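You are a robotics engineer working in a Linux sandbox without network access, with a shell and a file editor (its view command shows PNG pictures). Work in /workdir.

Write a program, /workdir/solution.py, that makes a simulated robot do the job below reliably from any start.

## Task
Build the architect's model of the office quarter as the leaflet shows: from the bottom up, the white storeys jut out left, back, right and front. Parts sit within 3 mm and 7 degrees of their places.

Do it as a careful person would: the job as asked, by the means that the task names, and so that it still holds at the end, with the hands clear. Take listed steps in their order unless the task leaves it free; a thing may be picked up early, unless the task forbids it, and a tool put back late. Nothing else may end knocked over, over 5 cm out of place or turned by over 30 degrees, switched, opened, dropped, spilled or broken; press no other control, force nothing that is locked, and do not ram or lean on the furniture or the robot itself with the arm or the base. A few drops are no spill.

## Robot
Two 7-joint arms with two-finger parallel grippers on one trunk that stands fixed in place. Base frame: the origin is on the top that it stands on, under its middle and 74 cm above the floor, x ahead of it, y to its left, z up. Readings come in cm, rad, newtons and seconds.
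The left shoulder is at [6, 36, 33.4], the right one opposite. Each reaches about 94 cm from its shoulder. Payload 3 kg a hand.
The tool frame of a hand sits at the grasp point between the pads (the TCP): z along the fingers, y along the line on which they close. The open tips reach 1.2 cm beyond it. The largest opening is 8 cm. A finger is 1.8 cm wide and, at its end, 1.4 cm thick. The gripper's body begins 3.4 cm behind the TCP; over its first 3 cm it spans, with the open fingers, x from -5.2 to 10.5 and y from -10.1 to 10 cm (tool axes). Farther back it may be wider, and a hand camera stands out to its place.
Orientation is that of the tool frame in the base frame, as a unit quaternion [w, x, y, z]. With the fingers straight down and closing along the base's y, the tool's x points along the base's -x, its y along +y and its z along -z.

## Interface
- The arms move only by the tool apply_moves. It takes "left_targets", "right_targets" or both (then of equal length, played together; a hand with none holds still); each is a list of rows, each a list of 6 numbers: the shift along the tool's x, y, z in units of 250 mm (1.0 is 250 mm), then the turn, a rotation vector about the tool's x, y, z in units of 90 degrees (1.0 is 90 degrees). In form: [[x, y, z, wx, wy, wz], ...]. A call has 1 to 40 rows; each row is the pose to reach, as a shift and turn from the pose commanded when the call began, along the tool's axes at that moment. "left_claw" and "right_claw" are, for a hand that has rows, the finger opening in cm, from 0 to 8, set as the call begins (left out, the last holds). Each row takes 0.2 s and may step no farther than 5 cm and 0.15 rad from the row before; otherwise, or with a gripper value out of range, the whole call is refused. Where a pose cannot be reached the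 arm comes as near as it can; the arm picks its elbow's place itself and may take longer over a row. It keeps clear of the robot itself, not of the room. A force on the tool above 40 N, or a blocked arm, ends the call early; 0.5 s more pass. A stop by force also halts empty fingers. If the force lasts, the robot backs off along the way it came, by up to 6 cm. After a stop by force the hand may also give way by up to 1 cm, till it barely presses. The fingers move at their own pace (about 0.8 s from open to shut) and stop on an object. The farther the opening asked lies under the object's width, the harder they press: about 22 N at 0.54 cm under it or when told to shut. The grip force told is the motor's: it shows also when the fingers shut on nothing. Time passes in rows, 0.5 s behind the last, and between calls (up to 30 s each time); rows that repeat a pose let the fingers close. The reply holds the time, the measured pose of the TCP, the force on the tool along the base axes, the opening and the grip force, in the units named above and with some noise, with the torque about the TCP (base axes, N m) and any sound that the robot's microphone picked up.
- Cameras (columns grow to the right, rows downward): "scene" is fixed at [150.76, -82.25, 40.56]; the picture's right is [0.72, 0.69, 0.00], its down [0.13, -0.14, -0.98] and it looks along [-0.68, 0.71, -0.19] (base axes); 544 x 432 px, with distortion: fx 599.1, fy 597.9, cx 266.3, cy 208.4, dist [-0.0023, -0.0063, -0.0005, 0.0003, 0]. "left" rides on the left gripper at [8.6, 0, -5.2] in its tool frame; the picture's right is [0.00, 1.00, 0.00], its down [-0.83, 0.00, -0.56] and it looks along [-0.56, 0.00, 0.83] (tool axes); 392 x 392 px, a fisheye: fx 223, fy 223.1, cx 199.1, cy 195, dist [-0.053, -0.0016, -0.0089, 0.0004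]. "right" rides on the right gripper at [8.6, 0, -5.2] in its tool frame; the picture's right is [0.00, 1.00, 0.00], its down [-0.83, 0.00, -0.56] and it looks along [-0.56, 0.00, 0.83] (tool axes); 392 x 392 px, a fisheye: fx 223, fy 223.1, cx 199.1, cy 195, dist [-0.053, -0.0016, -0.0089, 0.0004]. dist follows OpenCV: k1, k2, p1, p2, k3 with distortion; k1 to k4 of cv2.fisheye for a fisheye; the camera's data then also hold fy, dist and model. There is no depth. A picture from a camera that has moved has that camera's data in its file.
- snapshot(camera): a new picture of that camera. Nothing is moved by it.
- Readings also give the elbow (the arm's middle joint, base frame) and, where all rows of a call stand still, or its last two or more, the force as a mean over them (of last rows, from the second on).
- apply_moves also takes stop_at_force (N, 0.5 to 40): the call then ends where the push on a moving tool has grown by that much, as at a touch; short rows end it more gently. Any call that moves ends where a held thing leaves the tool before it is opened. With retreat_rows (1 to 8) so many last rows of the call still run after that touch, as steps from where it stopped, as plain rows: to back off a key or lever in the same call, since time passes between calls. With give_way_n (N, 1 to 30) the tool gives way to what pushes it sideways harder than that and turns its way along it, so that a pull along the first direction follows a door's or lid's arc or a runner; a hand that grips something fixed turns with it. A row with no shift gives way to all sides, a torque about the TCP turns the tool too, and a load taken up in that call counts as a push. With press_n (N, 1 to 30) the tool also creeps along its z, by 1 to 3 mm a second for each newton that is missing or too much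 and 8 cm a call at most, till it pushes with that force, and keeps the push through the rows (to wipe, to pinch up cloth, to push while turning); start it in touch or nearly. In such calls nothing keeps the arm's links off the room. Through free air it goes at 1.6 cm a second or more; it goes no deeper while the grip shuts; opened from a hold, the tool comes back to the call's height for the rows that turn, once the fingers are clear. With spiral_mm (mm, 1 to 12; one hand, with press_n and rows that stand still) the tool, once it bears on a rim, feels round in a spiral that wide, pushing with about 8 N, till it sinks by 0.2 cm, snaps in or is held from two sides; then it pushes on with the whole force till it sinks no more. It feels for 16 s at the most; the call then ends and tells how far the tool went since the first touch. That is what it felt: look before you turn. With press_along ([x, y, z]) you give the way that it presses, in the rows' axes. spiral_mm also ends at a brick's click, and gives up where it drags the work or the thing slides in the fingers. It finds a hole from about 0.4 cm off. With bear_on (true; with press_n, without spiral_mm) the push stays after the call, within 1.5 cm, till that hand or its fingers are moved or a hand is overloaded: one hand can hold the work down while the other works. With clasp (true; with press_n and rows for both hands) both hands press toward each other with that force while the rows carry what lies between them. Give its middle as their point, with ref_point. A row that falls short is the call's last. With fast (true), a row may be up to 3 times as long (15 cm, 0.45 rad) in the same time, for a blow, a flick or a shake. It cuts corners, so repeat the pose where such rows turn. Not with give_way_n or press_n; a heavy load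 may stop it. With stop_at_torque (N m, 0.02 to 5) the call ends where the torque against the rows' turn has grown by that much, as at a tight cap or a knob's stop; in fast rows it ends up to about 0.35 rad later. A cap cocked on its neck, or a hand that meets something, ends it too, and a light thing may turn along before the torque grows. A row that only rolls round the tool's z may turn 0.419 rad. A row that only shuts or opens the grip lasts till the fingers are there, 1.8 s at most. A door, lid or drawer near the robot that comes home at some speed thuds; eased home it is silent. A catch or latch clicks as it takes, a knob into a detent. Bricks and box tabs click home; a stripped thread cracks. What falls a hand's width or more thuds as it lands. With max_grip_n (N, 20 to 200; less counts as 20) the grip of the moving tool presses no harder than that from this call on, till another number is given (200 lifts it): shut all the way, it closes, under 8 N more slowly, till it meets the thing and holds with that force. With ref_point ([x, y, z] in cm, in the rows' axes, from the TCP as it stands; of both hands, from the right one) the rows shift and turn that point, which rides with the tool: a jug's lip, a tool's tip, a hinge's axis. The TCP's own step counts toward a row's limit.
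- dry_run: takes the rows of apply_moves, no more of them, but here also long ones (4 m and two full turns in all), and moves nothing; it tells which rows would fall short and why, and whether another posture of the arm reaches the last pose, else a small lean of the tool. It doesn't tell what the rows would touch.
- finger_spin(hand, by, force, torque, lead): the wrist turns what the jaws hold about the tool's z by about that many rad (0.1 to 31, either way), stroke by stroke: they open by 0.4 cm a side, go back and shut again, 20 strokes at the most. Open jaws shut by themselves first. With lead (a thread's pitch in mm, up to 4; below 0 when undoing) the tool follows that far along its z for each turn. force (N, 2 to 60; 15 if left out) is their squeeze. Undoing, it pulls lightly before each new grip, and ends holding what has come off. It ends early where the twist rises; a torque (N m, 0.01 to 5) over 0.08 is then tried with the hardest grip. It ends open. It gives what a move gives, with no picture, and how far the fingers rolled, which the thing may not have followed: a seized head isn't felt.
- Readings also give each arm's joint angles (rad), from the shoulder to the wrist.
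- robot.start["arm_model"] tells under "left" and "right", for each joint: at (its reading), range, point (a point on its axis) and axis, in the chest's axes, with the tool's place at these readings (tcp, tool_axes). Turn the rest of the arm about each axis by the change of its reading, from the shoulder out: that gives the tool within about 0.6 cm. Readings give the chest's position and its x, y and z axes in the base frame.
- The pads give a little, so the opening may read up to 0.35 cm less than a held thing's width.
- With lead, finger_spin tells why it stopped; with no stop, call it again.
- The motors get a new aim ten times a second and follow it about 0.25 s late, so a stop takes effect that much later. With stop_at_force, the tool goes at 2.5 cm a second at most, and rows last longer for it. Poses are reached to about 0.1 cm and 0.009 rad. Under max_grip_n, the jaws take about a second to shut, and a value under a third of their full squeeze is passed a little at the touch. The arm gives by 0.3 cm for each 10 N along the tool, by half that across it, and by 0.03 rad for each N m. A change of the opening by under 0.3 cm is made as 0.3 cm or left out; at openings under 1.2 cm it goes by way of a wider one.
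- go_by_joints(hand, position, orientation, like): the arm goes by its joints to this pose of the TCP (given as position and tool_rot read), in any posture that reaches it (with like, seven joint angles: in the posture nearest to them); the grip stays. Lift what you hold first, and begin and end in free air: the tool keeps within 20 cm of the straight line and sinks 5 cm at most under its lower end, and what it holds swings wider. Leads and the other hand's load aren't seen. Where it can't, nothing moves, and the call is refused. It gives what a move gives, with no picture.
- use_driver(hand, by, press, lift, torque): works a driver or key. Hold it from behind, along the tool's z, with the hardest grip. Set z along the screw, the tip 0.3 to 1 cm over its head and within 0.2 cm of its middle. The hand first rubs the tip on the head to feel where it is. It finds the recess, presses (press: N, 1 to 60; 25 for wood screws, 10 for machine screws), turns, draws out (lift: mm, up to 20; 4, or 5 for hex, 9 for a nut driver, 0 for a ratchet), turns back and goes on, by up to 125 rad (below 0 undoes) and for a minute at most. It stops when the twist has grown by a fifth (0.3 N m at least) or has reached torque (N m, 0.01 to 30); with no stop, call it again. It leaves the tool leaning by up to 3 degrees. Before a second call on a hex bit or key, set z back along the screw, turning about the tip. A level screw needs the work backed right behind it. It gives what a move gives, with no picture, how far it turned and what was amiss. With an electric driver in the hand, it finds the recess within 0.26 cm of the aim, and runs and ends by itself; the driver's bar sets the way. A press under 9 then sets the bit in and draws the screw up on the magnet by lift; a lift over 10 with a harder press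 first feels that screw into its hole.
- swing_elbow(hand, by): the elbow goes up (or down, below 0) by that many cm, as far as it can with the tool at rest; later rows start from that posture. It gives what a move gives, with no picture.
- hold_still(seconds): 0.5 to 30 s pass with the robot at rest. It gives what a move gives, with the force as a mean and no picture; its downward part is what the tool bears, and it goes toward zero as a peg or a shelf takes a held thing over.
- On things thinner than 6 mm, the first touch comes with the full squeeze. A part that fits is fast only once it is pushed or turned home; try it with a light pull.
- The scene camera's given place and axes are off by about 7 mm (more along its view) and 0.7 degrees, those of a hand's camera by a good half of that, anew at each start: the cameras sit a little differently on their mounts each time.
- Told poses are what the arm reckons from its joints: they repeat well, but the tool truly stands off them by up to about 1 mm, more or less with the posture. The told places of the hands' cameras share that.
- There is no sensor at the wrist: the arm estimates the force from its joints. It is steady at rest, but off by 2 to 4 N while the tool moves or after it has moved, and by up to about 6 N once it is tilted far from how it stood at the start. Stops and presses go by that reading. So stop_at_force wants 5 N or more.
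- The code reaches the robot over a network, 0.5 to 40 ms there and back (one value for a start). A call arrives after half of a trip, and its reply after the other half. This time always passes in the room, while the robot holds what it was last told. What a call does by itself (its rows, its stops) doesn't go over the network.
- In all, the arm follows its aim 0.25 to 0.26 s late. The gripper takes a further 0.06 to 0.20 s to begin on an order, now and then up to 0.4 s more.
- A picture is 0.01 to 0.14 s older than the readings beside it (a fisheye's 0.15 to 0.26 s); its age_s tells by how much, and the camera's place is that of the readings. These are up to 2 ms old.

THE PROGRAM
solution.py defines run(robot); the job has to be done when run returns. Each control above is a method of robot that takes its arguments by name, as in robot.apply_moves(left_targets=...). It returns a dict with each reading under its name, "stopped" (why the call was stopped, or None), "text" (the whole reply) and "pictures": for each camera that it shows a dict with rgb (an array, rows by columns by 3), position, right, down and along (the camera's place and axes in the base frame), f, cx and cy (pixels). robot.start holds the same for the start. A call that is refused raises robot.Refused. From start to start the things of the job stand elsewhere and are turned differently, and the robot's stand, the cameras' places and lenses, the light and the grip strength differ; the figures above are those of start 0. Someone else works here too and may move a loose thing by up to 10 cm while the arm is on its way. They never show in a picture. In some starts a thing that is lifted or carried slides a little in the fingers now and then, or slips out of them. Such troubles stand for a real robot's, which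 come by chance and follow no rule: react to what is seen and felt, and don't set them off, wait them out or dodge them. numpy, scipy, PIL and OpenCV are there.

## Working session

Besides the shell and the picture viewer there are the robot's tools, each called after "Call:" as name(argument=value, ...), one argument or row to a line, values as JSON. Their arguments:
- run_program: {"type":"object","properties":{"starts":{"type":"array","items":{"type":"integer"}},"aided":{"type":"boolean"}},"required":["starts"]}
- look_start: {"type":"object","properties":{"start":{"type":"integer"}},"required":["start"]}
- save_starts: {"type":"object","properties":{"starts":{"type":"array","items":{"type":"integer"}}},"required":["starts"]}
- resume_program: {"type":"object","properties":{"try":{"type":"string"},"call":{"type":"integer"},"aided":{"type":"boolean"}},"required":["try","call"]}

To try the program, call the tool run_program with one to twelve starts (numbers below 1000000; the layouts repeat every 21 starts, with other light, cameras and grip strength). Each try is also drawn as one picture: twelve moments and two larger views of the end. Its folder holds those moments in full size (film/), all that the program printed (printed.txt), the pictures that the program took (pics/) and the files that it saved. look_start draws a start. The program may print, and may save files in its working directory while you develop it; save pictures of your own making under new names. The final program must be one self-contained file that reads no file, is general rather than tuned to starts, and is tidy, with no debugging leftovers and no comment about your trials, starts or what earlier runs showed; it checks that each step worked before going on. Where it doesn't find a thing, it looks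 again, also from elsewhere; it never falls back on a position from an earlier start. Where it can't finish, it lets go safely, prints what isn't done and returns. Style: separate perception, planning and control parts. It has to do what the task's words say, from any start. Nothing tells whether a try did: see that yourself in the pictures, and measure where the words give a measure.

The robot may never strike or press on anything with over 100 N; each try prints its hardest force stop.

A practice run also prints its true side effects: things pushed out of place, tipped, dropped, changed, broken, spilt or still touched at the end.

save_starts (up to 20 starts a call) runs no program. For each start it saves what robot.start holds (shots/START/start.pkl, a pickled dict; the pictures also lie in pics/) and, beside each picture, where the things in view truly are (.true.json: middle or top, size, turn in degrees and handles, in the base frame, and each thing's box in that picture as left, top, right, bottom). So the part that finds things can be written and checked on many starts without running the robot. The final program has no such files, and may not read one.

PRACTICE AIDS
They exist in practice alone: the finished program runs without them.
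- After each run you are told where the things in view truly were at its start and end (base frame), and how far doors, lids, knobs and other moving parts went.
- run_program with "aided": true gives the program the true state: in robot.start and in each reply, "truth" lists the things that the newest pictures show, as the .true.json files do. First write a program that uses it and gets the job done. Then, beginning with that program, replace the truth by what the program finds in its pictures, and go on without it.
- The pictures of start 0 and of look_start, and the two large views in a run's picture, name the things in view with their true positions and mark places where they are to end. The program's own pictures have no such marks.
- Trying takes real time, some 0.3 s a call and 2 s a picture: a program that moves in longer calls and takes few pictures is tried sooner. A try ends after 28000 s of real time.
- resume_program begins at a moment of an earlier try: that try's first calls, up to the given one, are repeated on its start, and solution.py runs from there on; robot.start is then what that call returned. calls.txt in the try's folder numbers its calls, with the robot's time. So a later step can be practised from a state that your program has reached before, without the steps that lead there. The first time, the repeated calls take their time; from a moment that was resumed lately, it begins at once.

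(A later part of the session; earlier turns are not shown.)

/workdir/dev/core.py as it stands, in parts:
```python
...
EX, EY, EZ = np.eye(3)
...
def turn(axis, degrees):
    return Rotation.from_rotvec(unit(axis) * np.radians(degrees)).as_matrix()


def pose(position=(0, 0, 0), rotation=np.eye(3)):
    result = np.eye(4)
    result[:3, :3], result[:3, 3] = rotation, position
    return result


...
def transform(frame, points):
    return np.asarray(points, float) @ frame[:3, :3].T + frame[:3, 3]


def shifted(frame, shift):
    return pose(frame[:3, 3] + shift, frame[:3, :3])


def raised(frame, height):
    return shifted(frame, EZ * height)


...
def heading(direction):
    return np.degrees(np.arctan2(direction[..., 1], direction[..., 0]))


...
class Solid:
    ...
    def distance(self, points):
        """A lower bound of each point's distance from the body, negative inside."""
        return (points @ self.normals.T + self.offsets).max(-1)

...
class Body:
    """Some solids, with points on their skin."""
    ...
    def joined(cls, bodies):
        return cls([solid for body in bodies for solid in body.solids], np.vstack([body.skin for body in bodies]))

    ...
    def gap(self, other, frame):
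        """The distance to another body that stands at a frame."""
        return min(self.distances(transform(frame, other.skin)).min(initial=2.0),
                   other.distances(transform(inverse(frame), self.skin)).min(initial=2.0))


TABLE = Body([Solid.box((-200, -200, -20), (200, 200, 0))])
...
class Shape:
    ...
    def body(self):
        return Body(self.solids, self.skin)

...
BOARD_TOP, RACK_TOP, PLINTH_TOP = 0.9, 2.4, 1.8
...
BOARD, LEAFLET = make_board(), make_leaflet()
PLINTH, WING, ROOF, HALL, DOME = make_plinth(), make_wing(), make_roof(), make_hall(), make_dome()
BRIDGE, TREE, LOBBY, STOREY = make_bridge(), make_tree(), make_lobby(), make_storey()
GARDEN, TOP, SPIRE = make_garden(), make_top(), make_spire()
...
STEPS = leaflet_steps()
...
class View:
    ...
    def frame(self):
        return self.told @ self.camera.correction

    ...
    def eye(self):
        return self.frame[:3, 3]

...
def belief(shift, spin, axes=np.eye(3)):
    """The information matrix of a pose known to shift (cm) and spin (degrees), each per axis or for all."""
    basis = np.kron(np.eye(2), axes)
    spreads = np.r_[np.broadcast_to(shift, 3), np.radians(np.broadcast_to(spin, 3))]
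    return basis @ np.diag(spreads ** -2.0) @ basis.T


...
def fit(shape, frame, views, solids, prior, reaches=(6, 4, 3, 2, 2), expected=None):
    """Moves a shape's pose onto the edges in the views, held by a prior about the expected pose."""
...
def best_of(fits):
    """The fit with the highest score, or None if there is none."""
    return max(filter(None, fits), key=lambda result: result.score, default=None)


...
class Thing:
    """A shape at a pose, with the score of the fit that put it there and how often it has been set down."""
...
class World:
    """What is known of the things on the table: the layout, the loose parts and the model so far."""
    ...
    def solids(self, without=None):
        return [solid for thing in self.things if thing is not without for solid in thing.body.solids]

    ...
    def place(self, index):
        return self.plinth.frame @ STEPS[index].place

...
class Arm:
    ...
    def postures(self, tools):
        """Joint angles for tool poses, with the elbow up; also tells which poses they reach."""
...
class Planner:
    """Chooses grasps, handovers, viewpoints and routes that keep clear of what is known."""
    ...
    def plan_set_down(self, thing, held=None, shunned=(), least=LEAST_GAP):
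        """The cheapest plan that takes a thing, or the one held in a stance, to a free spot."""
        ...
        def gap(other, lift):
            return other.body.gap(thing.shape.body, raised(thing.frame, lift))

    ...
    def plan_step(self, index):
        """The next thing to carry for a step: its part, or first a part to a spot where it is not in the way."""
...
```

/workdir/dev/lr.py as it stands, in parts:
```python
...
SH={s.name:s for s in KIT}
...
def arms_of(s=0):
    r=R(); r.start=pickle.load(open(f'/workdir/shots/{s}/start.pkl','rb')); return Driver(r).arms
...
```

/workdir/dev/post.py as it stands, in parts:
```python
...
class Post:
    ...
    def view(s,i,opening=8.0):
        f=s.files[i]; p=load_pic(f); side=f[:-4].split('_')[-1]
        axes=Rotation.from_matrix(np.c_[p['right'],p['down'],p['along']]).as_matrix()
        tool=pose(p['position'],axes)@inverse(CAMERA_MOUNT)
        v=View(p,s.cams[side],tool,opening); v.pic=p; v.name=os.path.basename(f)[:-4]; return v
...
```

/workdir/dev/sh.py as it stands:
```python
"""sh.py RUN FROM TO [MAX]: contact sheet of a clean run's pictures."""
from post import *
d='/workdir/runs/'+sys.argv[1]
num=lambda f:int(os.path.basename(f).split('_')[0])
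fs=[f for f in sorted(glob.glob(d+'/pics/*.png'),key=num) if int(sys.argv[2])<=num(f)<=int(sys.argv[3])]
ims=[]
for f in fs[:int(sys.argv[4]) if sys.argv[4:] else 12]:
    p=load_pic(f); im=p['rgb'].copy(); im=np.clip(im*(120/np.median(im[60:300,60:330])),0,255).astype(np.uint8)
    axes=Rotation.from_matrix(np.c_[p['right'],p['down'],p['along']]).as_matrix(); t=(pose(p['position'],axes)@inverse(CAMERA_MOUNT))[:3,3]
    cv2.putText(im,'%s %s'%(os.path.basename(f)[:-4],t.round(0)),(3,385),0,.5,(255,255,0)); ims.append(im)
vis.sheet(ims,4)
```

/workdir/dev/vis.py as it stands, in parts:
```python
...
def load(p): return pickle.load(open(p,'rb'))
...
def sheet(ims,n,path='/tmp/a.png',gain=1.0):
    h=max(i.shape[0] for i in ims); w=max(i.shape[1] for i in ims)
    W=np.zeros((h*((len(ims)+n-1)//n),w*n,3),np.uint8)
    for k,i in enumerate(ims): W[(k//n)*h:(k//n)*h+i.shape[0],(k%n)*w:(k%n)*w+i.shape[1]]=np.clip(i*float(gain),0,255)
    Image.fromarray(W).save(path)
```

```bash
cd /workdir/dev; cat > t_pl2.py <<'E'
"""t_pl2.py RUN x y yaw : plinth pose over time, with wide re-search when lost."""
from post import *
p=Post(sys.argv[1],tuple(map(float,sys.argv[2:5]))); alt=tuple(map(float,sys.argv[5:8]))
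cur=p.P0; A=pose((*alt[:2],BOARD_TOP),turn(EZ,alt[2])); last=None
for i,f in enumerate(p.files):
    v=p.view(i,8.0)
    r=best_of(fit(PLINTH,c,[v],[],belief((0.4,0.4,0.08),(0.12,0.12,1.5))) for c in (cur,A))
    if r.score>.25 and r.seen>40:
        cur=pose((*r.frame[:2,3],BOARD_TOP),turn(EZ,heading(r.frame[:3,0])))
        now=np.r_[r.frame[:2,3],heading(r.frame[:3,0])/10]
        if last is None or np.abs(now-last).max()>.25: print('prev',pv if last is not None else '', '->',v.name,'tcp',v.tool[:3,3].round(0),'plinth %.2f %.2f %.1f (%.2f %3.0f)'%(*r.frame[:2,3],heading(r.frame[:3,0]),r.score,r.seen)); last=now
        pv=v.name
E
time python t_pl2.py 022_start1035 49 12.8 90 46.4 14.3 90; head -5 ../runs/022_start1035/calls.txt
```

```text
prev  -> 007_left tcp [54. 20. 34.] plinth 48.99 12.87 90.0 (0.58 383)
prev 079_left -> 086_left tcp [43. -6. 10.] plinth 46.50 14.47 91.1 (0.64  57)
1 1.1 s apply_moves
2 2.0 s apply_moves
3 6.0 s apply_moves
4 7.3 s go_by_joints
5 9.4 s apply_moves
real	0m9.642s
user	0m9.937s
sys	0m0.111s
```

```bash
cd /workdir/dev; python sh.py 022_start1035 72 100 12; sed -n 70,100p ../runs/022_start1035/calls.txt | tr '\n' ';'
```

```text
70 165.3 s apply_moves;71 165.3 s snapshot;72 169.7 s apply_moves;73 173.0 s apply_moves;74 173.0 s snapshot;75 181.8 s apply_moves;76 185.6 s apply_moves;77 185.6 s snapshot;78 190.1 s apply_moves;79 190.1 s snapshot;80 193.9 s apply_moves;81 195.6 s go_by_joints;82 199.6 s apply_moves;83 199.6 s snapshot;84 209.0 s apply_moves;85 213.3 s apply_moves;86 213.3 s snapshot;87 218.2 s apply_moves;88 218.2 s snapshot;89 222.8 s apply_moves;90 224.3 s go_by_joints;91 227.7 s apply_moves;92 227.7 s snapshot;93 233.1 s apply_moves;94 236.0 s apply_moves;95 236.0 s snapshot;96 240.5 s apply_moves;97 240.6 s snapshot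;98 245.5 s apply_moves;99 245.5 s snapshot;100 257.8 s apply_moves;
```

View /tmp/a.png

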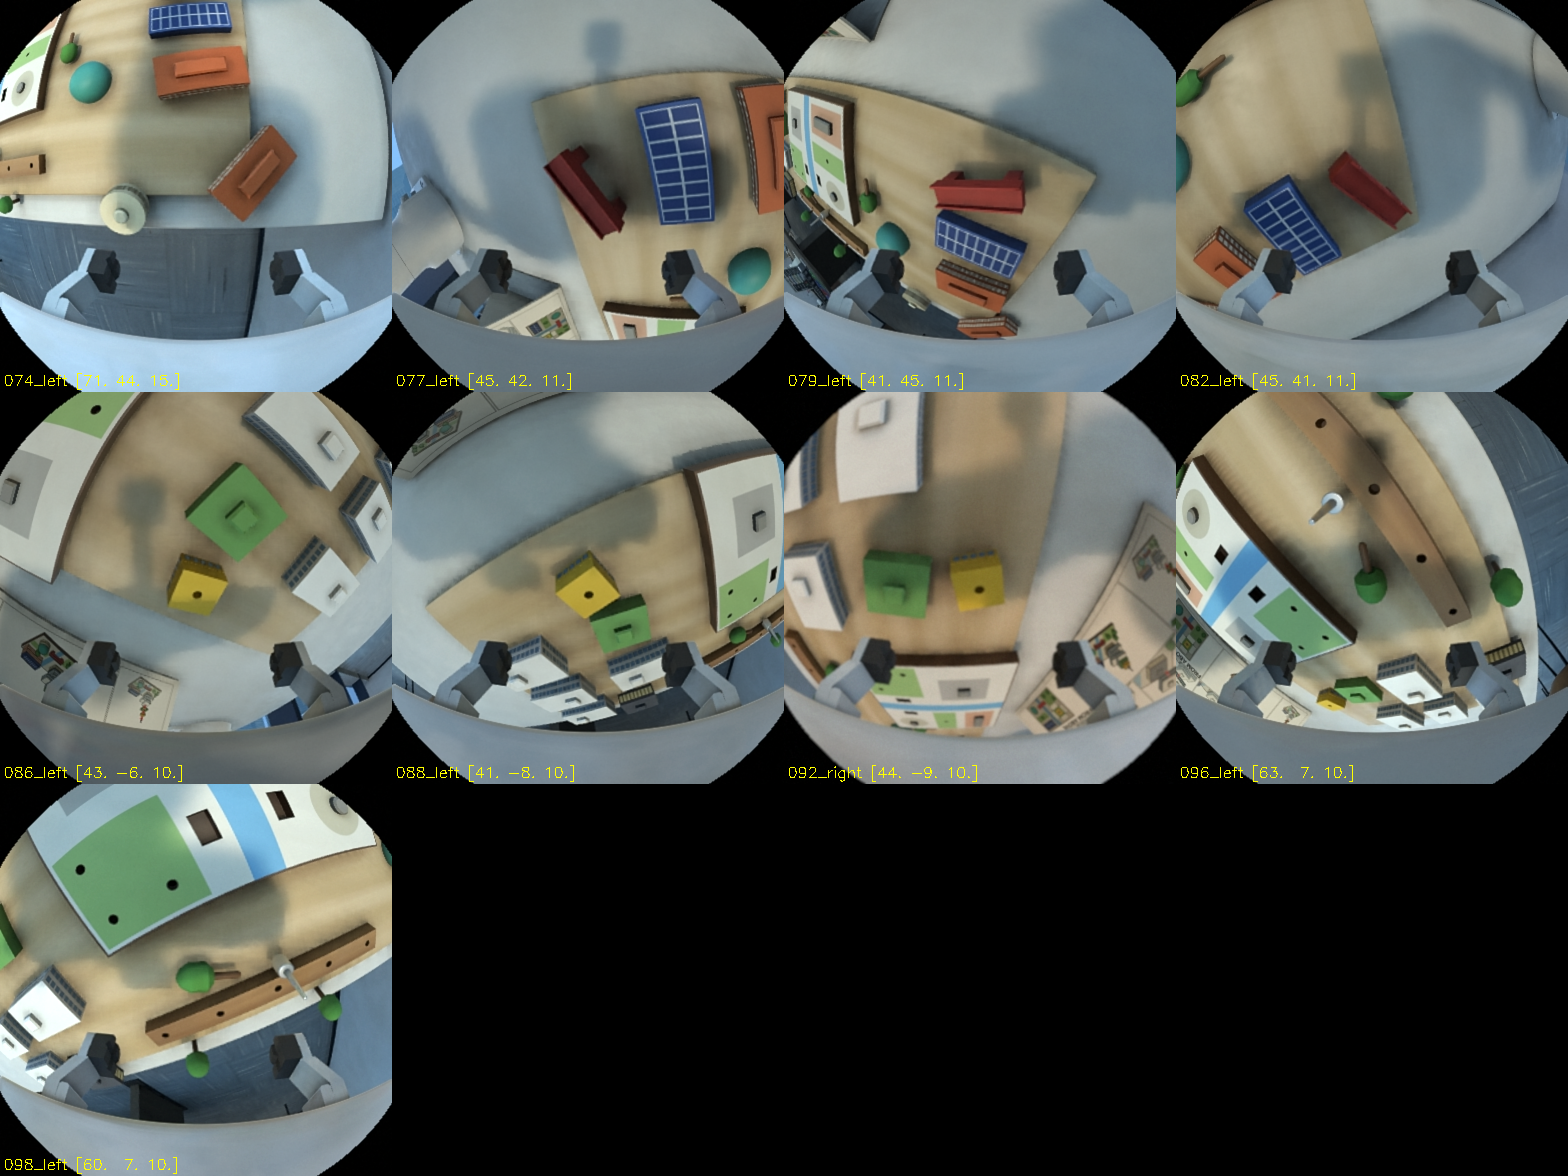

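```bash
cd /workdir/dev; cat > scene.py <<'E'
from lr import *
def base_world(upto,name='found_009_start0',skip=None):
    """World with the first steps seated and the other parts where they start; skip: a step whose part is left out."""
    f=pickle.load(open(f'/workdir/dev/{name}.pkl','rb'))
    W=World(); W.board,W.leaflet,W.plinth=Thing(BOARD,f['board']),Thing(LEAFLET,f['leaflet']),Thing(PLINTH,f['plinth'])
    W.loose=[Thing(SH[a],fr,sc) for a,fr,sc in f['loose']]; origin=None
    for i in range(upto+(skip is not None)):
        t=next((t for t in W.loose if t.shape is STEPS[i].shape),None)
        if t: W.loose.remove(t)
        if i<upto: W.seated[i]=Thing(STEPS[i].shape,W.place(i))
        else: origin=t
    return W,origin
def parked_arms():
    arms=arms_of()
    for a in arms:
        a.tool=a.commanded=a.parking; a.joints=a.postures(a.tool[None])[0][0]
    return arms
if __name__=='__main__':
    W,o=base_world(2,skip=2)
    print('plinth',W.plinth.frame[:3,3],heading(W.plinth.frame[:3,0]),'board',W.board.frame[:3,3],'leaflet',W.leaflet.frame[:3,3],heading(W.leaflet.frame[:3,0]))
    for t in W.loose+[o]: print(t.shape.name,t.centre.round(1))
    W.loose.append(Thing(ROOF,pose((43.3,30.3,BOARD_TOP),turn(EZ,-10))))
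    P=Planner(W,parked_arms()); t=time.time(); p=P.plan_step(2); print(p and (p.cost,p.thing.shape.name,p.seats),time.time()-t)
    W.seated.pop(1); p=P.plan_set_down(W.loose[-1]); print('without upper floor',p and p.cost)
E
python scene.py
```

```text
plinth [49.03  12.743  0.886] 89.99727497948537 board [53.516 12.311  0.018] leaflet [33.792 20.866  0.575] 94.59855506586065
dome [57.1 30.4  2.4]
footbridge [42.2 39.7  2.5]
tower top [ 36.8 -15.    1.9]
roof garden [48.7 -7.2  2.1]
tree [ 55.5 -24.6   2.5]
tree [70.  11.5  2.5]
tree [61.5 12.8  2. ]
tree [70.9 15.6  1.1]
lobby block [65.9 -5.8  2.3]
round hall [65.8 33.4  2.4]
storey [ 65.5 -18.5   2.5]
storey [ 49.3 -18.4   2.5]
storey [ 57.3 -16.1   2.6]
storey [57.  -7.1  2.5]
spire [69.9  3.8  2.8]
solar roof [49.  43.2  1.7]
None 8.748902797698975
without upper floor 4.1702417693573555
```

```bash
cd /workdir; grep -n "def finger_solids" -B6 -A22 src/3_perception.py; grep -n "^class Thing" -A32 src/3_perception.py; sed -n 814,868p src/3_perception.py; cat dev/t_spots.py; cat layouts.txt | head -30
```

```text
24-    """How well tones agree with paints, from 0 to 1. Being darker counts less, as shade does that."""
25-    errors = (tones - PAINT_TONES[paints]) / PAINT_SPREADS[paints]
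26-    errors[..., 0] = np.maximum(errors[..., 0], 0.65 * errors[..., 0])
27-    return np.exp(-0.5 * np.sum(errors ** 2, -1))
28-
29-
30:def finger_solids(opening, margin=0.0):
31-    """The two fingers in the tool frame, each as pad, slanted shank and root."""
32-    solids = []
33-    for side in (-1, 1):
34-        def layer(z, inner, outer, half):
35-            return [(x * (half + margin), side * (opening / 2 + y), z)
36-                    for x in (-1, 1) for y in (inner, outer + margin)]
37-        solids.append(Solid(layer(1.22 + margin, 0, 1.42, 0.9) + layer(-0.6 - margin, 0, 1.5, 0.92)))
38-        solids.append(Solid(layer(-0.5, 0.9 - margin, 1.5, 0.95) + layer(-2.2, 1.3 - margin, 2.62, 1.05)))
39-        solids.append(Solid(layer(-2.1, 1.0 - margin, 2.62, 1.05) + layer(-3.5, 1.0 - margin, 2.62, 1.05)))
40-    return solids
41-
42-
43-class Camera:
44-    """What is learned about a hand's camera: its true seat on the mount and its white."""
45-
46-    def __init__(self):
47-        self.correction = np.eye(4)
48-        self.white = None
49-
50-    def take_white(self, plinth, views):
51-        """Takes the plinth's grey as the colour that the paints are told against."""
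52-        spots = transform(plinth, PLINTH.spot_points[PLINTH.spot_paints == PAINT_INDEX["grey"]])
652:class Thing:
653-    """A shape at a pose, with the score of the fit that put it there and how often it has been set down."""
654-
655-    def __init__(self, shape, frame, score=SURE):
656-        self.shape, self.score, self.moves = shape, score, 0
657-        self.move_to(frame)
658-
659-    def move_to(self, frame):
660-        self.frame = pose(frame[:3, 3], Rotation.from_matrix(frame[:3, :3]).as_matrix())
661-        self.body, self.centre = self.shape.body.placed(self.frame), transform(self.frame, self.shape.centre)
662-
663-
664-class World:
665-    """What is known of the things on the table: the layout, the loose parts and the model so far."""
666-
667-    def __init__(self):
668-        self.board = self.leaflet = self.plinth = None
669-        self.loose, self.seated, self.phantoms, self.lost = [], {}, [], []
670-        self.leaning = set()
671-
672-    @property
673-    def things(self):
674-        return [thing for thing in (self.board, self.leaflet, self.plinth, *self.seated.values(), *self.loose) if thing]
675-
676-    def solids(self, without=None):
677-        return [solid for thing in self.things if thing is not without for solid in thing.body.solids]
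678-
679-    def unseat(self, index):
680-        self.leaning.discard(index)
681-        return self.seated.pop(index)
682-
683-    def stack_tops(self):
684-        """The seated steps that carry no other part yet."""
        return shifted(place, unit(offset) * max(np.linalg.norm(offset) - play, 0))

    def righting(self, index, frame):
        """The turn about its hole that brings the crown of a step's tree from a frame to right above the hole."""
        pivot = self.place(index)[:3, 3] + 0.65 * TREE_DEPTH * EZ
        rotation = rotation_onto(unit(transform(frame, TREE.anchor) - pivot), EZ)
        return pose(pivot - rotation @ pivot, rotation)

    def undone(self):
        return [index for index in range(len(STEPS)) if index not in self.seated or index in self.leaning]

    def open_steps(self):
        """The steps that are not done and have their carrier, in their order."""
        return [index for index in self.undone() if STEPS[index].carrier in (None, *self.seated)]

    def misfit(self, index, frame):
        """How far, in cm and degrees, a pose is from a step's place."""
        shape, place = STEPS[index].shape, self.place(index)
        points = [shape.centre, shape.anchor]
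        distance = np.linalg.norm(transform(frame, points) - transform(place, points), axis=1).max()
        if shape.is_round:
            return distance, degrees_between(frame[:3, 2], place[:3, 2])
        turns = Rotation.from_matrix((inverse(frame) @ place @ shape.symmetries)[:, :3, :3])
        return distance, np.degrees(turns.magnitude().min())


def measure_held(shape, expected, view, solids, as_taken, height_known=False):
    """Fits a part between the fingers. It may have slid or swung there, or still sit as it was taken.

    The larger a slip, the better it has to explain the picture; more so for the spire, which mirrors its surroundings.
    """
    axes, tilt = view.tool[:3, :3], 4 if shape.is_peg else 1.5

    def best_from(starts, shift, swing, reaches):
        prior = belief(shift, (tilt, swing, tilt), axes) + belief((9, 9, 0.02 if height_known else 9), 90)
        return best_of(fit(shape, start, [view], solids, prior, reaches) for start in starts)

    def slipped(asides, drops, swings):
        return [twisted(expected, np.r_[aside * axes[:, 0] - drop * EZ, np.radians(swing) * axes[:, 1]],
                        view.tool[:3, 3])
                for aside, drop, swing in itertools.product(asides, [0] if height_known else drops, swings)]

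    best, first = (best_from([start], (0.15, 0.05, 0.08), tilt + 1, (5, 3, 2, 2)) for start in (expected, as_taken))
    if first.score > 1.1 * best.score and not height_known:
        best = first
    least = max(best.score, DOUBTFUL / 2) * (1.35 if shape is SPIRE else 1)
    long_slides = [] if shape.is_peg else slipped([0], (1.2, 1.6, 2.0, 2.4), (0, -8, 8))
    slips = [(slipped([0], (0, 0.4, 0.8), [0]) + slipped((-0.6, 0.6), [0], [0]), 5, 1.25 * least),
             (slipped([0], (0, 0.4, 0.8), (-12, 12)) + long_slides, 12, 1.45 * least),
             (slipped((0, -0.8, 0.8, -1.6, 1.6), (0, 0.7), (0, -25, 25, -50, 50)), 12, max(1.6 * least, LIKELY))]
    for starts, swing, enough in slips[:2 if best.score > DOUBTFUL else 3]:
        slid = best_from(starts, (0.4, 0.06, 0.4), swing, (7, 4, 3, 2, 2))
        if slid.score > max(enough, 1.15 * best.score):
            best = slid
    return best
from post import *
num=lambda f:int(os.path.basename(f).split('_')[0])
for d in sorted(glob.glob('/workdir/runs/02[12]*')):
    if 'slipped' not in open(d+'/printed.txt').read(): continue
    fs=[f for f in sorted(glob.glob(d+'/pics/*.png'),key=num) if num(f)]
    P=[json.load(open(f[:-4]+'.json')) for f in fs]
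    hit=[np.array(p['position'])+np.array(p['along'])*(.9-p['position'][2])/p['along'][2] for p in P]
    T=[(pose(p['position'],Rotation.from_matrix(np.c_[p['right'],p['down'],p['along']]).as_matrix())@inverse(CAMERA_MOUNT))[:3,3] for p in P]
    out=[];i=30
    while i<len(P)-3:
        if abs(P[i]['position'][2]-21.9)<.3 and all(np.linalg.norm(hit[i+k]-hit[i])<.6 for k in (1,2)):
            out.append('%d: from %s to %s'%(num(fs[i]),T[i-1][:2].round(),hit[i][:2].round())); i+=4
        else: i+=1
    print(d[-4:],out[:3],[l.split(':')[0]+('' if 'slipped' in l else '*') for l in open(d+'/printed.txt') if ':' in l])
=== start 0 [50.94, 41.8, 28.14] [69.44, -36.03, 28.09] [150.76 -82.25  40.56] 599.1
   site plinth [49.0, 12.8, 2.2] [24.0, 19.0, 2.5] 90.0 0 [0.9, 3.4] 
   lobby block [65.9, -5.8, 2.4] [5.6, 5.6, 2.9] 25.0 0 [0.9, 3.8] 
   jutting storey [65.5, -18.4, 2.5] [7.6, 5.0, 3.1] 90.0 0 [0.9, 4.0] 
   jutting storey [57.3, -16.1, 2.5] [7.6, 5.0, 3.1] -7.0 0 [0.9, 4.0] 
   jutting storey [57.0, -7.1, 2.5] [7.6, 5.0, 3.1] 90.0 0 [0.9, 4.0] 
   jutting storey [49.2, -18.4, 2.5] [7.6, 5.0, 3.1] 93.0 0 [0.9, 4.0] 
   roof garden [48.7, -7.2, 2.1] [5.0, 5.0, 2.3] 82.0 0 [0.9, 3.2] 
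   tower top [36.8, -15.0, 1.9] [3.4, 3.4, 2.4] -68.0 21 [0.0, 3.8] 
   spire [69.9, 3.8, 2.8] [1.4, 1.4, 5.6] -36.0 0 [0.0, 5.6] 
   wing floor [67.2, 45.2, 2.3] [9.0, 4.4, 2.7] -16.0 0 [0.9, 3.6] 
   wing floor [57.0, 47.2, 2.3] [9.0, 4.4, 2.7] 115.0 0 [0.9, 3.6] 
   solar roof [49.0, 43.3, 1.7] [9.0, 4.4, 1.5] 95.0 0 [0.9, 2.4] 
   round hall [65.8, 33.5, 2.4] [5.0, 5.0, 2.9] 160.0 0 [0.9, 3.8] 
   dome [57.1, 30.5, 2.4] [5.0, 5.0, 3.0] 161.0 0 [0.9, 3.9] 
   footbridge [42.2, 39.7, 2.6] [7.2, 2.0, 3.3] 76.0 0 [0.9, 4.2] 
   model tree [55.5, -24.6, 2.5] [2.3, 2.3, 5.0] -163.0 0 [0.0, 5.0] 
=== start 1 [48.95, 32.87, 25.85] [69.41, -35.98, 25.81] [ 178.45 -239.     73.91] 599.1
   site plinth [49.0, 12.8, 2.2] [24.0, 19.0, 2.5] 90.0 0 [0.9, 3.4] 
   lobby block [64.4, -4.2, 2.4] [5.6, 5.6, 2.9] 91.0 0 [0.9, 3.8] 
   jutting storey [67.1, -18.4, 2.5] [7.6, 5.0, 3.1] -136.0 0 [0.9, 4.0] 
   jutting storey [57.5, -18.5, 2.5] [7.6, 5.0, 3.1] -90.0 0 [0.9, 4.0] 
   jutting storey [57.0, -7.1, 2.5] [7.6, 5.0, 3.1] 90.0 0 [0.9, 4.0] 
   jutting storey [48.7, -16.5, 2.5] [7.6, 5.0, 3.1] -158.0 0 [0.9, 4.0] 
   roof garden [47.0, -8.3, 2.1] [5.0, 5.0, 2.3] -107.0 0 [0.9, 3.2] 
   tower top [33.6, -15.7, 1.2] [3.4, 3.4, 2.4] 158.0 0 [0.0, 2.4] 
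   spire [60.9, 4.8, 3.7] [1.4, 1.4, 5.6] 81.0 0 [0.9, 6.5] 
   wing floor [65.7, 45.8, 2.3] [9.0, 4.4, 2.7] -99.0 0 [0.9, 3.6] 
   wing floor [57.3, 43.3, 2.3] [9.0, 4.4, 2.7] 86.0 0 [0.9, 3.6] 
   solar roof [48.1, 47.5, 1.7] [9.0, 4.4, 1.5] 63.0 0 [0.9, 2.4] 
```

```bash
cd /workdir/dev; cat > t_mc.py <<'E'
"""t_mc.py SEED N: drops along the carry, and whether a plan exists."""
from scene import *
NAMES=['found_009_start0','found_009_start1','found_009_start10']
def settle_on(W,shape,xy,rot):
    obst=Body.joined([TABLE]+[t.body for t in W.things])
    f=pose((*xy,0),rot); f=shifted(f,np.r_[xy,0]-transform(f,shape.centre)); f=raised(f,-transform(f,shape.skin)[:,2].min())
    for h,base in ((BOARD_TOP+PLINTH_TOP,W.plinth),(BOARD_TOP,W.board),(0,None)):
        if base is not None and base.body.solids[0].distance(np.array([[*xy,h-.3]]))[0]>-.25: continue
        g=raised(f,h+.02)
        return raised(g,-.02) if obst.gap(shape.body,g)>-.03 and g[0,3]<73 else None
def sample(rng,near=False):
    while True:
        name=NAMES[rng.integers(3)]; i=int(rng.integers(len(STEPS))); shape=STEPS[i].shape
        W,o=base_world(i,name,skip=i)
        if o is None: continue
        u=rng.uniform(.3,1) if near else rng.uniform(0,1)
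        for _ in range(30):
            xy=(o.centre+(W.place(i)[:3,3]-o.centre)*u)[:2]+rng.normal(0,4,2)
            k=rng.random()
            if shape.is_peg: rest,rn=turn(EX,-101 if shape is TREE else 84)@np.eye(3),'lying'
            elif k<.55 or shape is DOME: rest,rn=np.eye(3),'up'
            elif k<.85: rest,rn=turn(EX,90),'side'
            else: rest,rn=(turn(EX,180),'down') if shape in (ROOF,TOP,BRIDGE) else (np.eye(3),'up')
            if shape is TREE: rest=turn(EX,73)
            f=settle_on(W,shape,xy,turn(EZ,rng.uniform(0,360))@rest)
            if f is not None: return name,i,f,rn,u
def setup(name,i,f):
    W,o=base_world(i,name,skip=i); t=Thing(STEPS[i].shape,f); W.loose.append(t)
    return W,t,Planner(W,parked_arms())
if __name__=='__main__':
    rng=np.random.default_rng(int(sys.argv[1])); out=[]
    for n in range(int(sys.argv[2])):
        name,i,f,rn,u=sample(rng)
        # the dropped part must be the one that is used, when it is needed at the latest
        W,t,P=setup(name,i,f); W.loose=[x for x in W.loose if x is t or x.shape is not t.shape]
        t0=time.time(); p=P.plan_step(i)
        res='none' if p is None else 'seat' if p.seats else 'move' if p.thing is t else 'other'
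        print(n,name[-7:],i,STEPS[i].name,rn,'u %.2f'%u,t.centre.round(1),res,p and round(p.cost,1),'%.0fs'%(time.time()-t0),flush=True)
        out.append((name,i,f,rn,u,res)); pickle.dump(out,open('/tmp/mc%s.pkl'%sys.argv[1],'wb'))
E
export OMP_NUM_THREADS=1 OPENBLAS_NUM_THREADS=1; (timeout 540 python t_mc.py 1 300 > /tmp/mc1.txt 2>&1 &); timeout 540 python t_mc.py 2 300 > /tmp/mc2.txt 2>&1; sleep 3; cat /tmp/mc[12].txt | awk '{print $(NF-2)}' | sort | uniq -c; grep -h " none " /tmp/mc[12].txt | sort -k3,3n
```

```text
    125 move
     17 none
      6 other
    126 seat
54 _start0 2 solar roof down u 0.72 [43.  28.1  1.7] none None 9s
120 start10 6 tree 1 lying u 0.48 [63.2 14.   1.8] none None 5s
23 start10 6 tree 1 lying u 0.81 [61.1 10.7  1.8] none None 5s
80 start10 6 tree 1 lying u 0.78 [61.8  6.9  1.8] none None 7s
111 _start0 9 tree 4 lying u 0.62 [62.5 10.2  1.8] none None 6s
4 start10 9 tree 4 lying u 0.14 [61.9 14.9  1.8] none None 7s
78 _start0 12 storey jutting back up u 0.41 [42.  -6.8  2.4] none None 8s
98 start10 12 storey jutting back up u 0.99 [48.  24.1  2.4] none None 8s
72 _start1 13 storey jutting right up u 0.86 [42.  -2.7  2.4] none None 9s
100 _start1 15 roof garden up u 0.80 [40.3  2.3  3.8] none None 9s
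108 _start0 15 roof garden side u 0.99 [48.4 13.6  5.2] none None 11s
39 _start1 16 tower top side u 0.77 [35.1  4.7  1.7] none None 23s
44 _start0 16 tower top up u 0.85 [52.4  7.2  3.9] none None 18s
100 _start1 17 spire lying u 0.36 [56.7  4.9  3.6] none None 7s
112 _start1 17 spire lying u 0.21 [51.3  9.   3.6] none None 5s
121 _start1 17 spire lying u 0.60 [49.   1.6  3.6] none None 5s
63 _start0 17 spire lying u 0.88 [50.4  4.2  3.6] none None 6s
```

```bash
cd /workdir/dev; cat > t_mcs.py <<'E'
from t_mc import *
def plan_view(W,focus,extra=(),r=14,k=14):
    im=np.full((2*r*k,2*r*k,3),255,np.uint8)
    def px(p): return np.c_[(focus[1]-p[:,1]+r)*k,(focus[0]-p[:,0]+r)*k].astype(np.int32)
    items=[(s,(200,0,0) if t.centre is focus else (0,0,200) if t in W.loose else (90,90,90)) for t in W.things for s in t.body.solids]+[(s,(0,160,0)) for s in extra]
    for s,c in sorted(items,key=lambda x:x[0].corners[:,2].max()):
        h=cv2.convexHull(px(s.corners)); cv2.polylines(im,[h],True,c,1,cv2.LINE_AA)
    return im
def fails(): return [c for s in sys.argv[1].split(',') for c in pickle.load(open('/tmp/mc%s.pkl'%s,'rb')) if c[-1]=='none']
if __name__=='__main__':
    ims=[]
    for n,(name,i,f,rn,u,res) in enumerate(fails()):
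        W,t,P=setup(name,i,f); W.loose=[x for x in W.loose if x is t or x.shape is not t.shape]
        im=plan_view(W,t.centre,r=11,k=12); cv2.putText(im,'%d %s %s'%(n,STEPS[i].name[:14],rn),(3,14),0,.45,(0,0,0)); ims.append(im)
    vis.sheet(ims,6)
E
python t_mcs.py 1,2; cp /tmp/mc1.pkl /tmp/mc2.pkl /workdir/dev/
```

```text
(no output)
```

View /tmp/a.png

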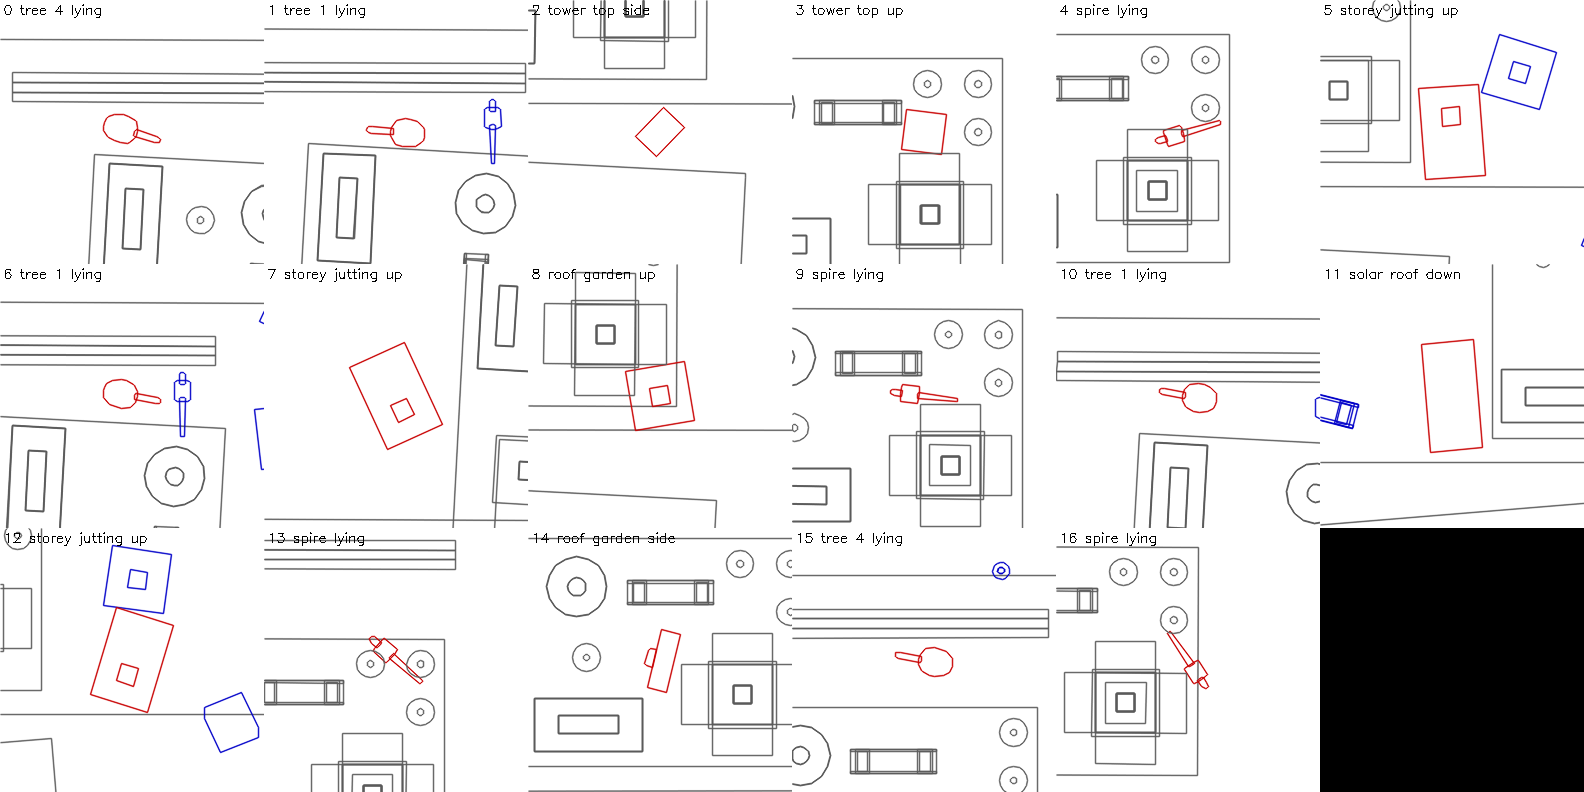

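```bash
cd /workdir/dev; cat edit.py; cat debug.py; grep -n "def count_alike" -A8 ../src/3_perception.py; grep -n "^DOUBTFUL\|^SURE\|DOUBTFUL, " ../src/3_perception.py | head -3
```

```text
K='/workdir/src/2_kit.py'; P='/workdir/src/4_planning.py'; J='/workdir/src/6_job.py'; V='/workdir/src/3_perception.py'; C='/workdir/src/5_control.py'; G='/workdir/src/1_geometry.py'; D='/workdir/dev/debug.py'
def sub(p,old,new,n=1):
    s=open(p).read(); assert s.count(old)>=1,(p,old); open(p,'w').write(s.replace(old,new) if n==0 else s.replace(old,new,n))
def between(p,a,b,new):
    s=open(p).read(); i=s.index(a); j=s.index(b,i) if b else len(s); open(p,'w').write(s[:i]+new+s[j:])


# ---------------- DEBUG ----------------
import pickle, time, traceback, sys
np.set_printoptions(precision=2, suppress=True, linewidth=200)
DBG = dict(n=0, calls=0, truth=None, t0=time.time(), log=None, builder=None)
def log(*a):
    DBG['log'].write('[%d c%d p%d] ' % (time.time() - DBG['t0'], DBG['calls'], DBG['n']) + ' '.join(str(x) for x in a) + '\n'); DBG['log'].flush()
def fs(f):
    return '%s lean %.1f yaw %.1f' % (f[:3, 3], degrees_between(f[:3, 2], EZ), heading(f[:3, 0]))
def vs_truth(shape, frame):
    T = [t for t in DBG['truth'] or [] if shape.name in t['name']]
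    if not T: return ''
    c = transform(frame, shape.centre); t = min(T, key=lambda t: np.linalg.norm(c - t['centre']))
    d = c - t['centre']
    if np.linalg.norm(d) > 3: return 'truth far'
    per = 360 / (shape.symmetry or 1e9)
    return 'truth d %s tilt %s/%.1f dyaw %.1f' % (d, t['tilt'], degrees_between(frame[:3, 2], EZ), (heading(frame[:3, 0]) - t['yaw'] + per / 2) % per - per / 2)
class Spy:
    def __init__(s, r): s.r = r; s.start = r.start; s.Refused = r.Refused
    def __getattr__(s, k):
        def f(**kw):
            DBG['calls'] += 1
            if DBG['calls'] > 950 or time.time() - DBG['t0'] > 9000: raise RuntimeError('debug limit')
            rep = getattr(s.r, k)(**kw)
            if k == 'snapshot':
                DBG['truth'] = rep.get('truth'); DBG['pic'] = rep['pictures'][kw['camera']]
            else:
                DBG['reply'] = rep
                if rep.get('stopped'): log('   stopped:', rep['stopped'][:60], '..', rep['stopped'][-90:])
            return rep
        return f
def wrap(cls, name, after=None, before=None):
    old = getattr(cls, name) if cls else globals()[name]
    def new(*a, **k):
        if before: before(*a, **k)
        t = time.process_time(); r = old(*a, **k)
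        if after: after(r, time.process_time() - t, *a, **k)
        return r
    if cls: setattr(cls, name, new)
    else: globals()[name] = new
def world_state(w):
    return dict(board=w.board and w.board.frame, leaflet=w.leaflet and w.leaflet.frame, plinth=w.plinth and w.plinth.frame,
                loose=[(t.shape.name, t.frame, t.score) for t in w.loose], seated={i: t.frame for i, t in w.seated.items()})
def _pic(v, dt, drv, arm):
    b = DBG['builder']; v.number = DBG['n']
    pickle.dump(dict(pic=DBG['pic'], truth=DBG['truth'], side=arm.side, tool=arm.tool, opening=arm.opening, joints=arm.joints, correction=arm.camera.correction, white=arm.camera.white, cams={a.side: (a.camera.correction, a.camera.white) for a in b.arms},
                     world=world_state(b.world), caller=[f.name for f in traceback.extract_stack()[-12:-2] if f.name != 'new'], call=DBG['calls'],
                     arms={a.side: dict(tool=a.tool, joints=a.joints, opening=a.opening, load=a.load and (a.load.thing.shape.name, a.load.grasp.hold, a.load.grasp.width)) for a in b.arms}),
                open('v%03d.pkl' % DBG['n'], 'wb'))
    DBG['n'] += 1
wrap(Driver, 'picture', _pic)
wrap(None, 'scan', lambda r, dt, shape, *a: log('scan', shape.name, '%.2f' % r.score, fs(r.frame), '%.1fs' % dt))
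wrap(World, 'calibrate', lambda r, dt, w, v: log('calibrated', fs(w.plinth.frame), [twist_between(np.eye(4), a.camera.correction) * (1, 1, 1, 57, 57, 57) for a in DBG['builder'].arms]))
wrap(World, 'track_layout', lambda r, dt, w, v: log('layout', fs(w.board.frame), fs(w.leaflet.frame)))
wrap(Search, 'find', lambda r, dt, s, shape, n: log('find', shape.name, '%.1fs' % dt, *['\n      %.2f %s %s' % (x.score, fs(x.frame), vs_truth(shape, x.frame)) for x in r]))
wrap(Builder, 'look_closer', lambda r, dt, b, shape, f, n: f and n and log('look_closer', *['\n      %.2f %s %s' % (x.score, fs(x.frame), vs_truth(shape, x.frame)) for x in b.world.loose if x.shape is shape]))
def ss(s):
    t = s.frame @ s.grasp.hold
    return '%s c%.1f tcp %s lean %.0f yaw %.0f w%.1f o%s hold %s' % (s.arm.side, s.cost, t[:3, 3], degrees_between(t[:3, 2], -EZ), tool_yaw(t[:3, :3]), s.grasp.width, s.opening, s.grasp.hold[:3, 3])
def _plan(p, dt, *a, **k):
    if p is None: return log('PLAN none %.1fs' % dt)
    log('PLAN %s cost %.1f seats %s %.1fs\n      pick %s\n      drop %s' % (p.thing.shape.name, p.cost, p.seats, dt, ss(p.pick), ss(p.drop)), *['\n      meet ' + ss(s) for s in p.meeting or ()])
wrap(Planner, 'plan_step', _plan, lambda p, i: log('==== step', i, STEPS[i].name))
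wrap(Planner, 'plan_set_down', _plan)
wrap(Planner, 'plan_rescue', lambda r, dt, p, t: (r or dt > 1.5) and log('RESCUE', t.shape.name, bool(r), '%.1fs' % dt))
wrap(Planner, 'route', lambda r, dt, p, arm, goal, *a: (r is None or dt > 2) and log('route', arm.side, r and len(r), '%.1fs' % dt, goal[:3, 3]))
def _track(r, dt, w, thing, views, *a):
    log('  track', thing.shape.name, 'score %.2f (was %.2f) seen %.0f' % (r.score, thing.score, r.seen), 'moved', twist_between(thing.frame, r.frame, thing.shape.centre) * (1, 1, 1, 57, 57, 57), vs_truth(thing.shape, r.frame))
wrap(World, 'track', _track)
def _fit(r, dt, shape, *a, **k):
    if shape is PLINTH: DBG['plinth'] = r
wrap(None, 'fit', _fit)
wrap(World, 'track_plinth', lambda r, dt, w, *a: log('  plinth', r, '%.2f seen %.0f' % (DBG['plinth'].score, DBG['plinth'].seen), fs(w.plinth.frame)))
def _held(r, dt, shape, expected, view, *a):
    t = twist_between(expected, r.frame, shape.centre); R = view.tool[:3, :3]
    log('  held', shape.name, 'score %.2f' % r.score, 'moved(tool)', t[:3] @ R, t[3:] @ R * 57, vs_truth(shape, r.frame))
wrap(None, 'measure_held', _held)
wrap(Builder, 'check_offered', lambda r, dt, b, thing, st, views: log('  offered', twist_between(b.planner.other(st.arm).load_frame, thing.frame, thing.shape.centre) * (1, 1, 1, 57, 57, 57), vs_truth(thing.shape, thing.frame)))
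wrap(Driver, 'close_on', lambda r, dt, d, arm, w: log('  closed', r, arm.opening, arm.squeeze))
def _feel(r, dt, d, arm, goal, *a):
    rep = DBG['reply']
    log('  feel', r, 'left to go', goal[:3, 3] - arm.tool[:3, 3], 'F', np.array(rep[arm.side + '_ft_force']), arm.load and ('load ' + fs(arm.load_frame)) or '')
wrap(Driver, 'feel', _feel)
wrap(Builder, 'lower', lambda r, dt, b, arm, i, g, f: log('  lower %.2f' % r, 'spiral' * f))
wrap(Builder, 'is_home', lambda r, dt, b, arm, i: log('  stands_home', r, b.off_aim(arm, i), '%.1f' % degrees_between(arm.load_frame[:3, 2], EZ)))
wrap(Driver, 'relieve', lambda r, dt, d, arm, *a: log('  relieved', a, 'F %.1f' % arm.bearing))
wrap(Builder, 'unwind', before=lambda b, arm: log('UNWIND', arm.side, arm.tool[:3, 3], arm.joints))
wrap(Driver, 'raise_elbow', lambda r, dt, d, arm: log('  elbow', arm.side, arm.joints))
wrap(Builder, 'inspect', before=lambda b, i, *a: log('INSPECT', STEPS[i].name))
wrap(Builder, 'check_model', before=lambda b: log('==== check_model'))
wrap(Builder, 'straighten', before=lambda b, i: log('==== straighten', STEPS[i].name))
wrap(Planner, 'plan_straightening', lambda r, dt, p, i: log('  stance %.1fs' % dt, r and ss(r)))
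wrap(Builder, 'measure_crown', lambda r, dt, b, arm, i, v: log('  crown off', -b.off_aim(arm, i)))
wrap(Driver, 'release', before=lambda d, arm, o: arm.load and arm.load.thing.shape is TREE and log('  release crown at', transform(inverse(DBG['builder'].world.plinth.frame) @ arm.load_frame, TREE.anchor), 'F', np.array(DBG['reply'][arm.side + '_ft_force'])))
wrap(Builder, 'refit', lambda r, dt, b, i, v: log('  confirm', STEPS[i].name, r, np.array(b.world.misfit(i, b.world.seated[i].frame))))
wrap(None, 'locate_near', lambda r, dt, shape, *a: log('  located %.2f %.0fs' % (r.score, dt), fs(r.frame), vs_truth(shape, r.frame)))
wrap(Builder, 'recover', before=lambda b, t: log('TROUBLE', t, t.spot))
wrap(Builder, '__init__', lambda r, dt, b, robot: DBG.update(builder=b))
_run = run
def run(robot):
    DBG['log'] = open('log.txt', 'w'); DBG['t0'] = time.time()
    try:
        _run(Spy(robot))
    except Exception:
        log(traceback.format_exc()); print(traceback.format_exc()[-600:])
    log('end'); print('%.0f s, %d calls, %d pictures' % (time.time() - DBG['t0'], DBG['calls'], DBG['n']))
636:def count_alike(things, shape, frame):
637-    """How many of the things are of a shape and at about a pose."""
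638-    return sum(thing.shape is shape and same_place(shape, frame, thing.frame) for thing in things)
639-
640-
641-def scan(shape, rotations, middle, reach, views, solids, prior):
642-    """The best fit of a large thing whose anchor lies at the height of a middle, and within reach of it."""
643-    rough = []
644-    for square in grid(middle, reach, 3.0):
9:SURE, LIKELY, DOUBTFUL = 0.45, 0.36, 0.22
```

```bash
cd /workdir; cat src/[1-6]_*.py | diff - solution.py && diff solution.py dev/solution_v22.py && echo "src = solution = v22"; ls dev/t_mc*.py dev/mc*.pkl
```

```text
src = solution = v22
dev/mc1.pkl
dev/mc2.pkl
dev/t_mc.py
dev/t_mcs.py
```

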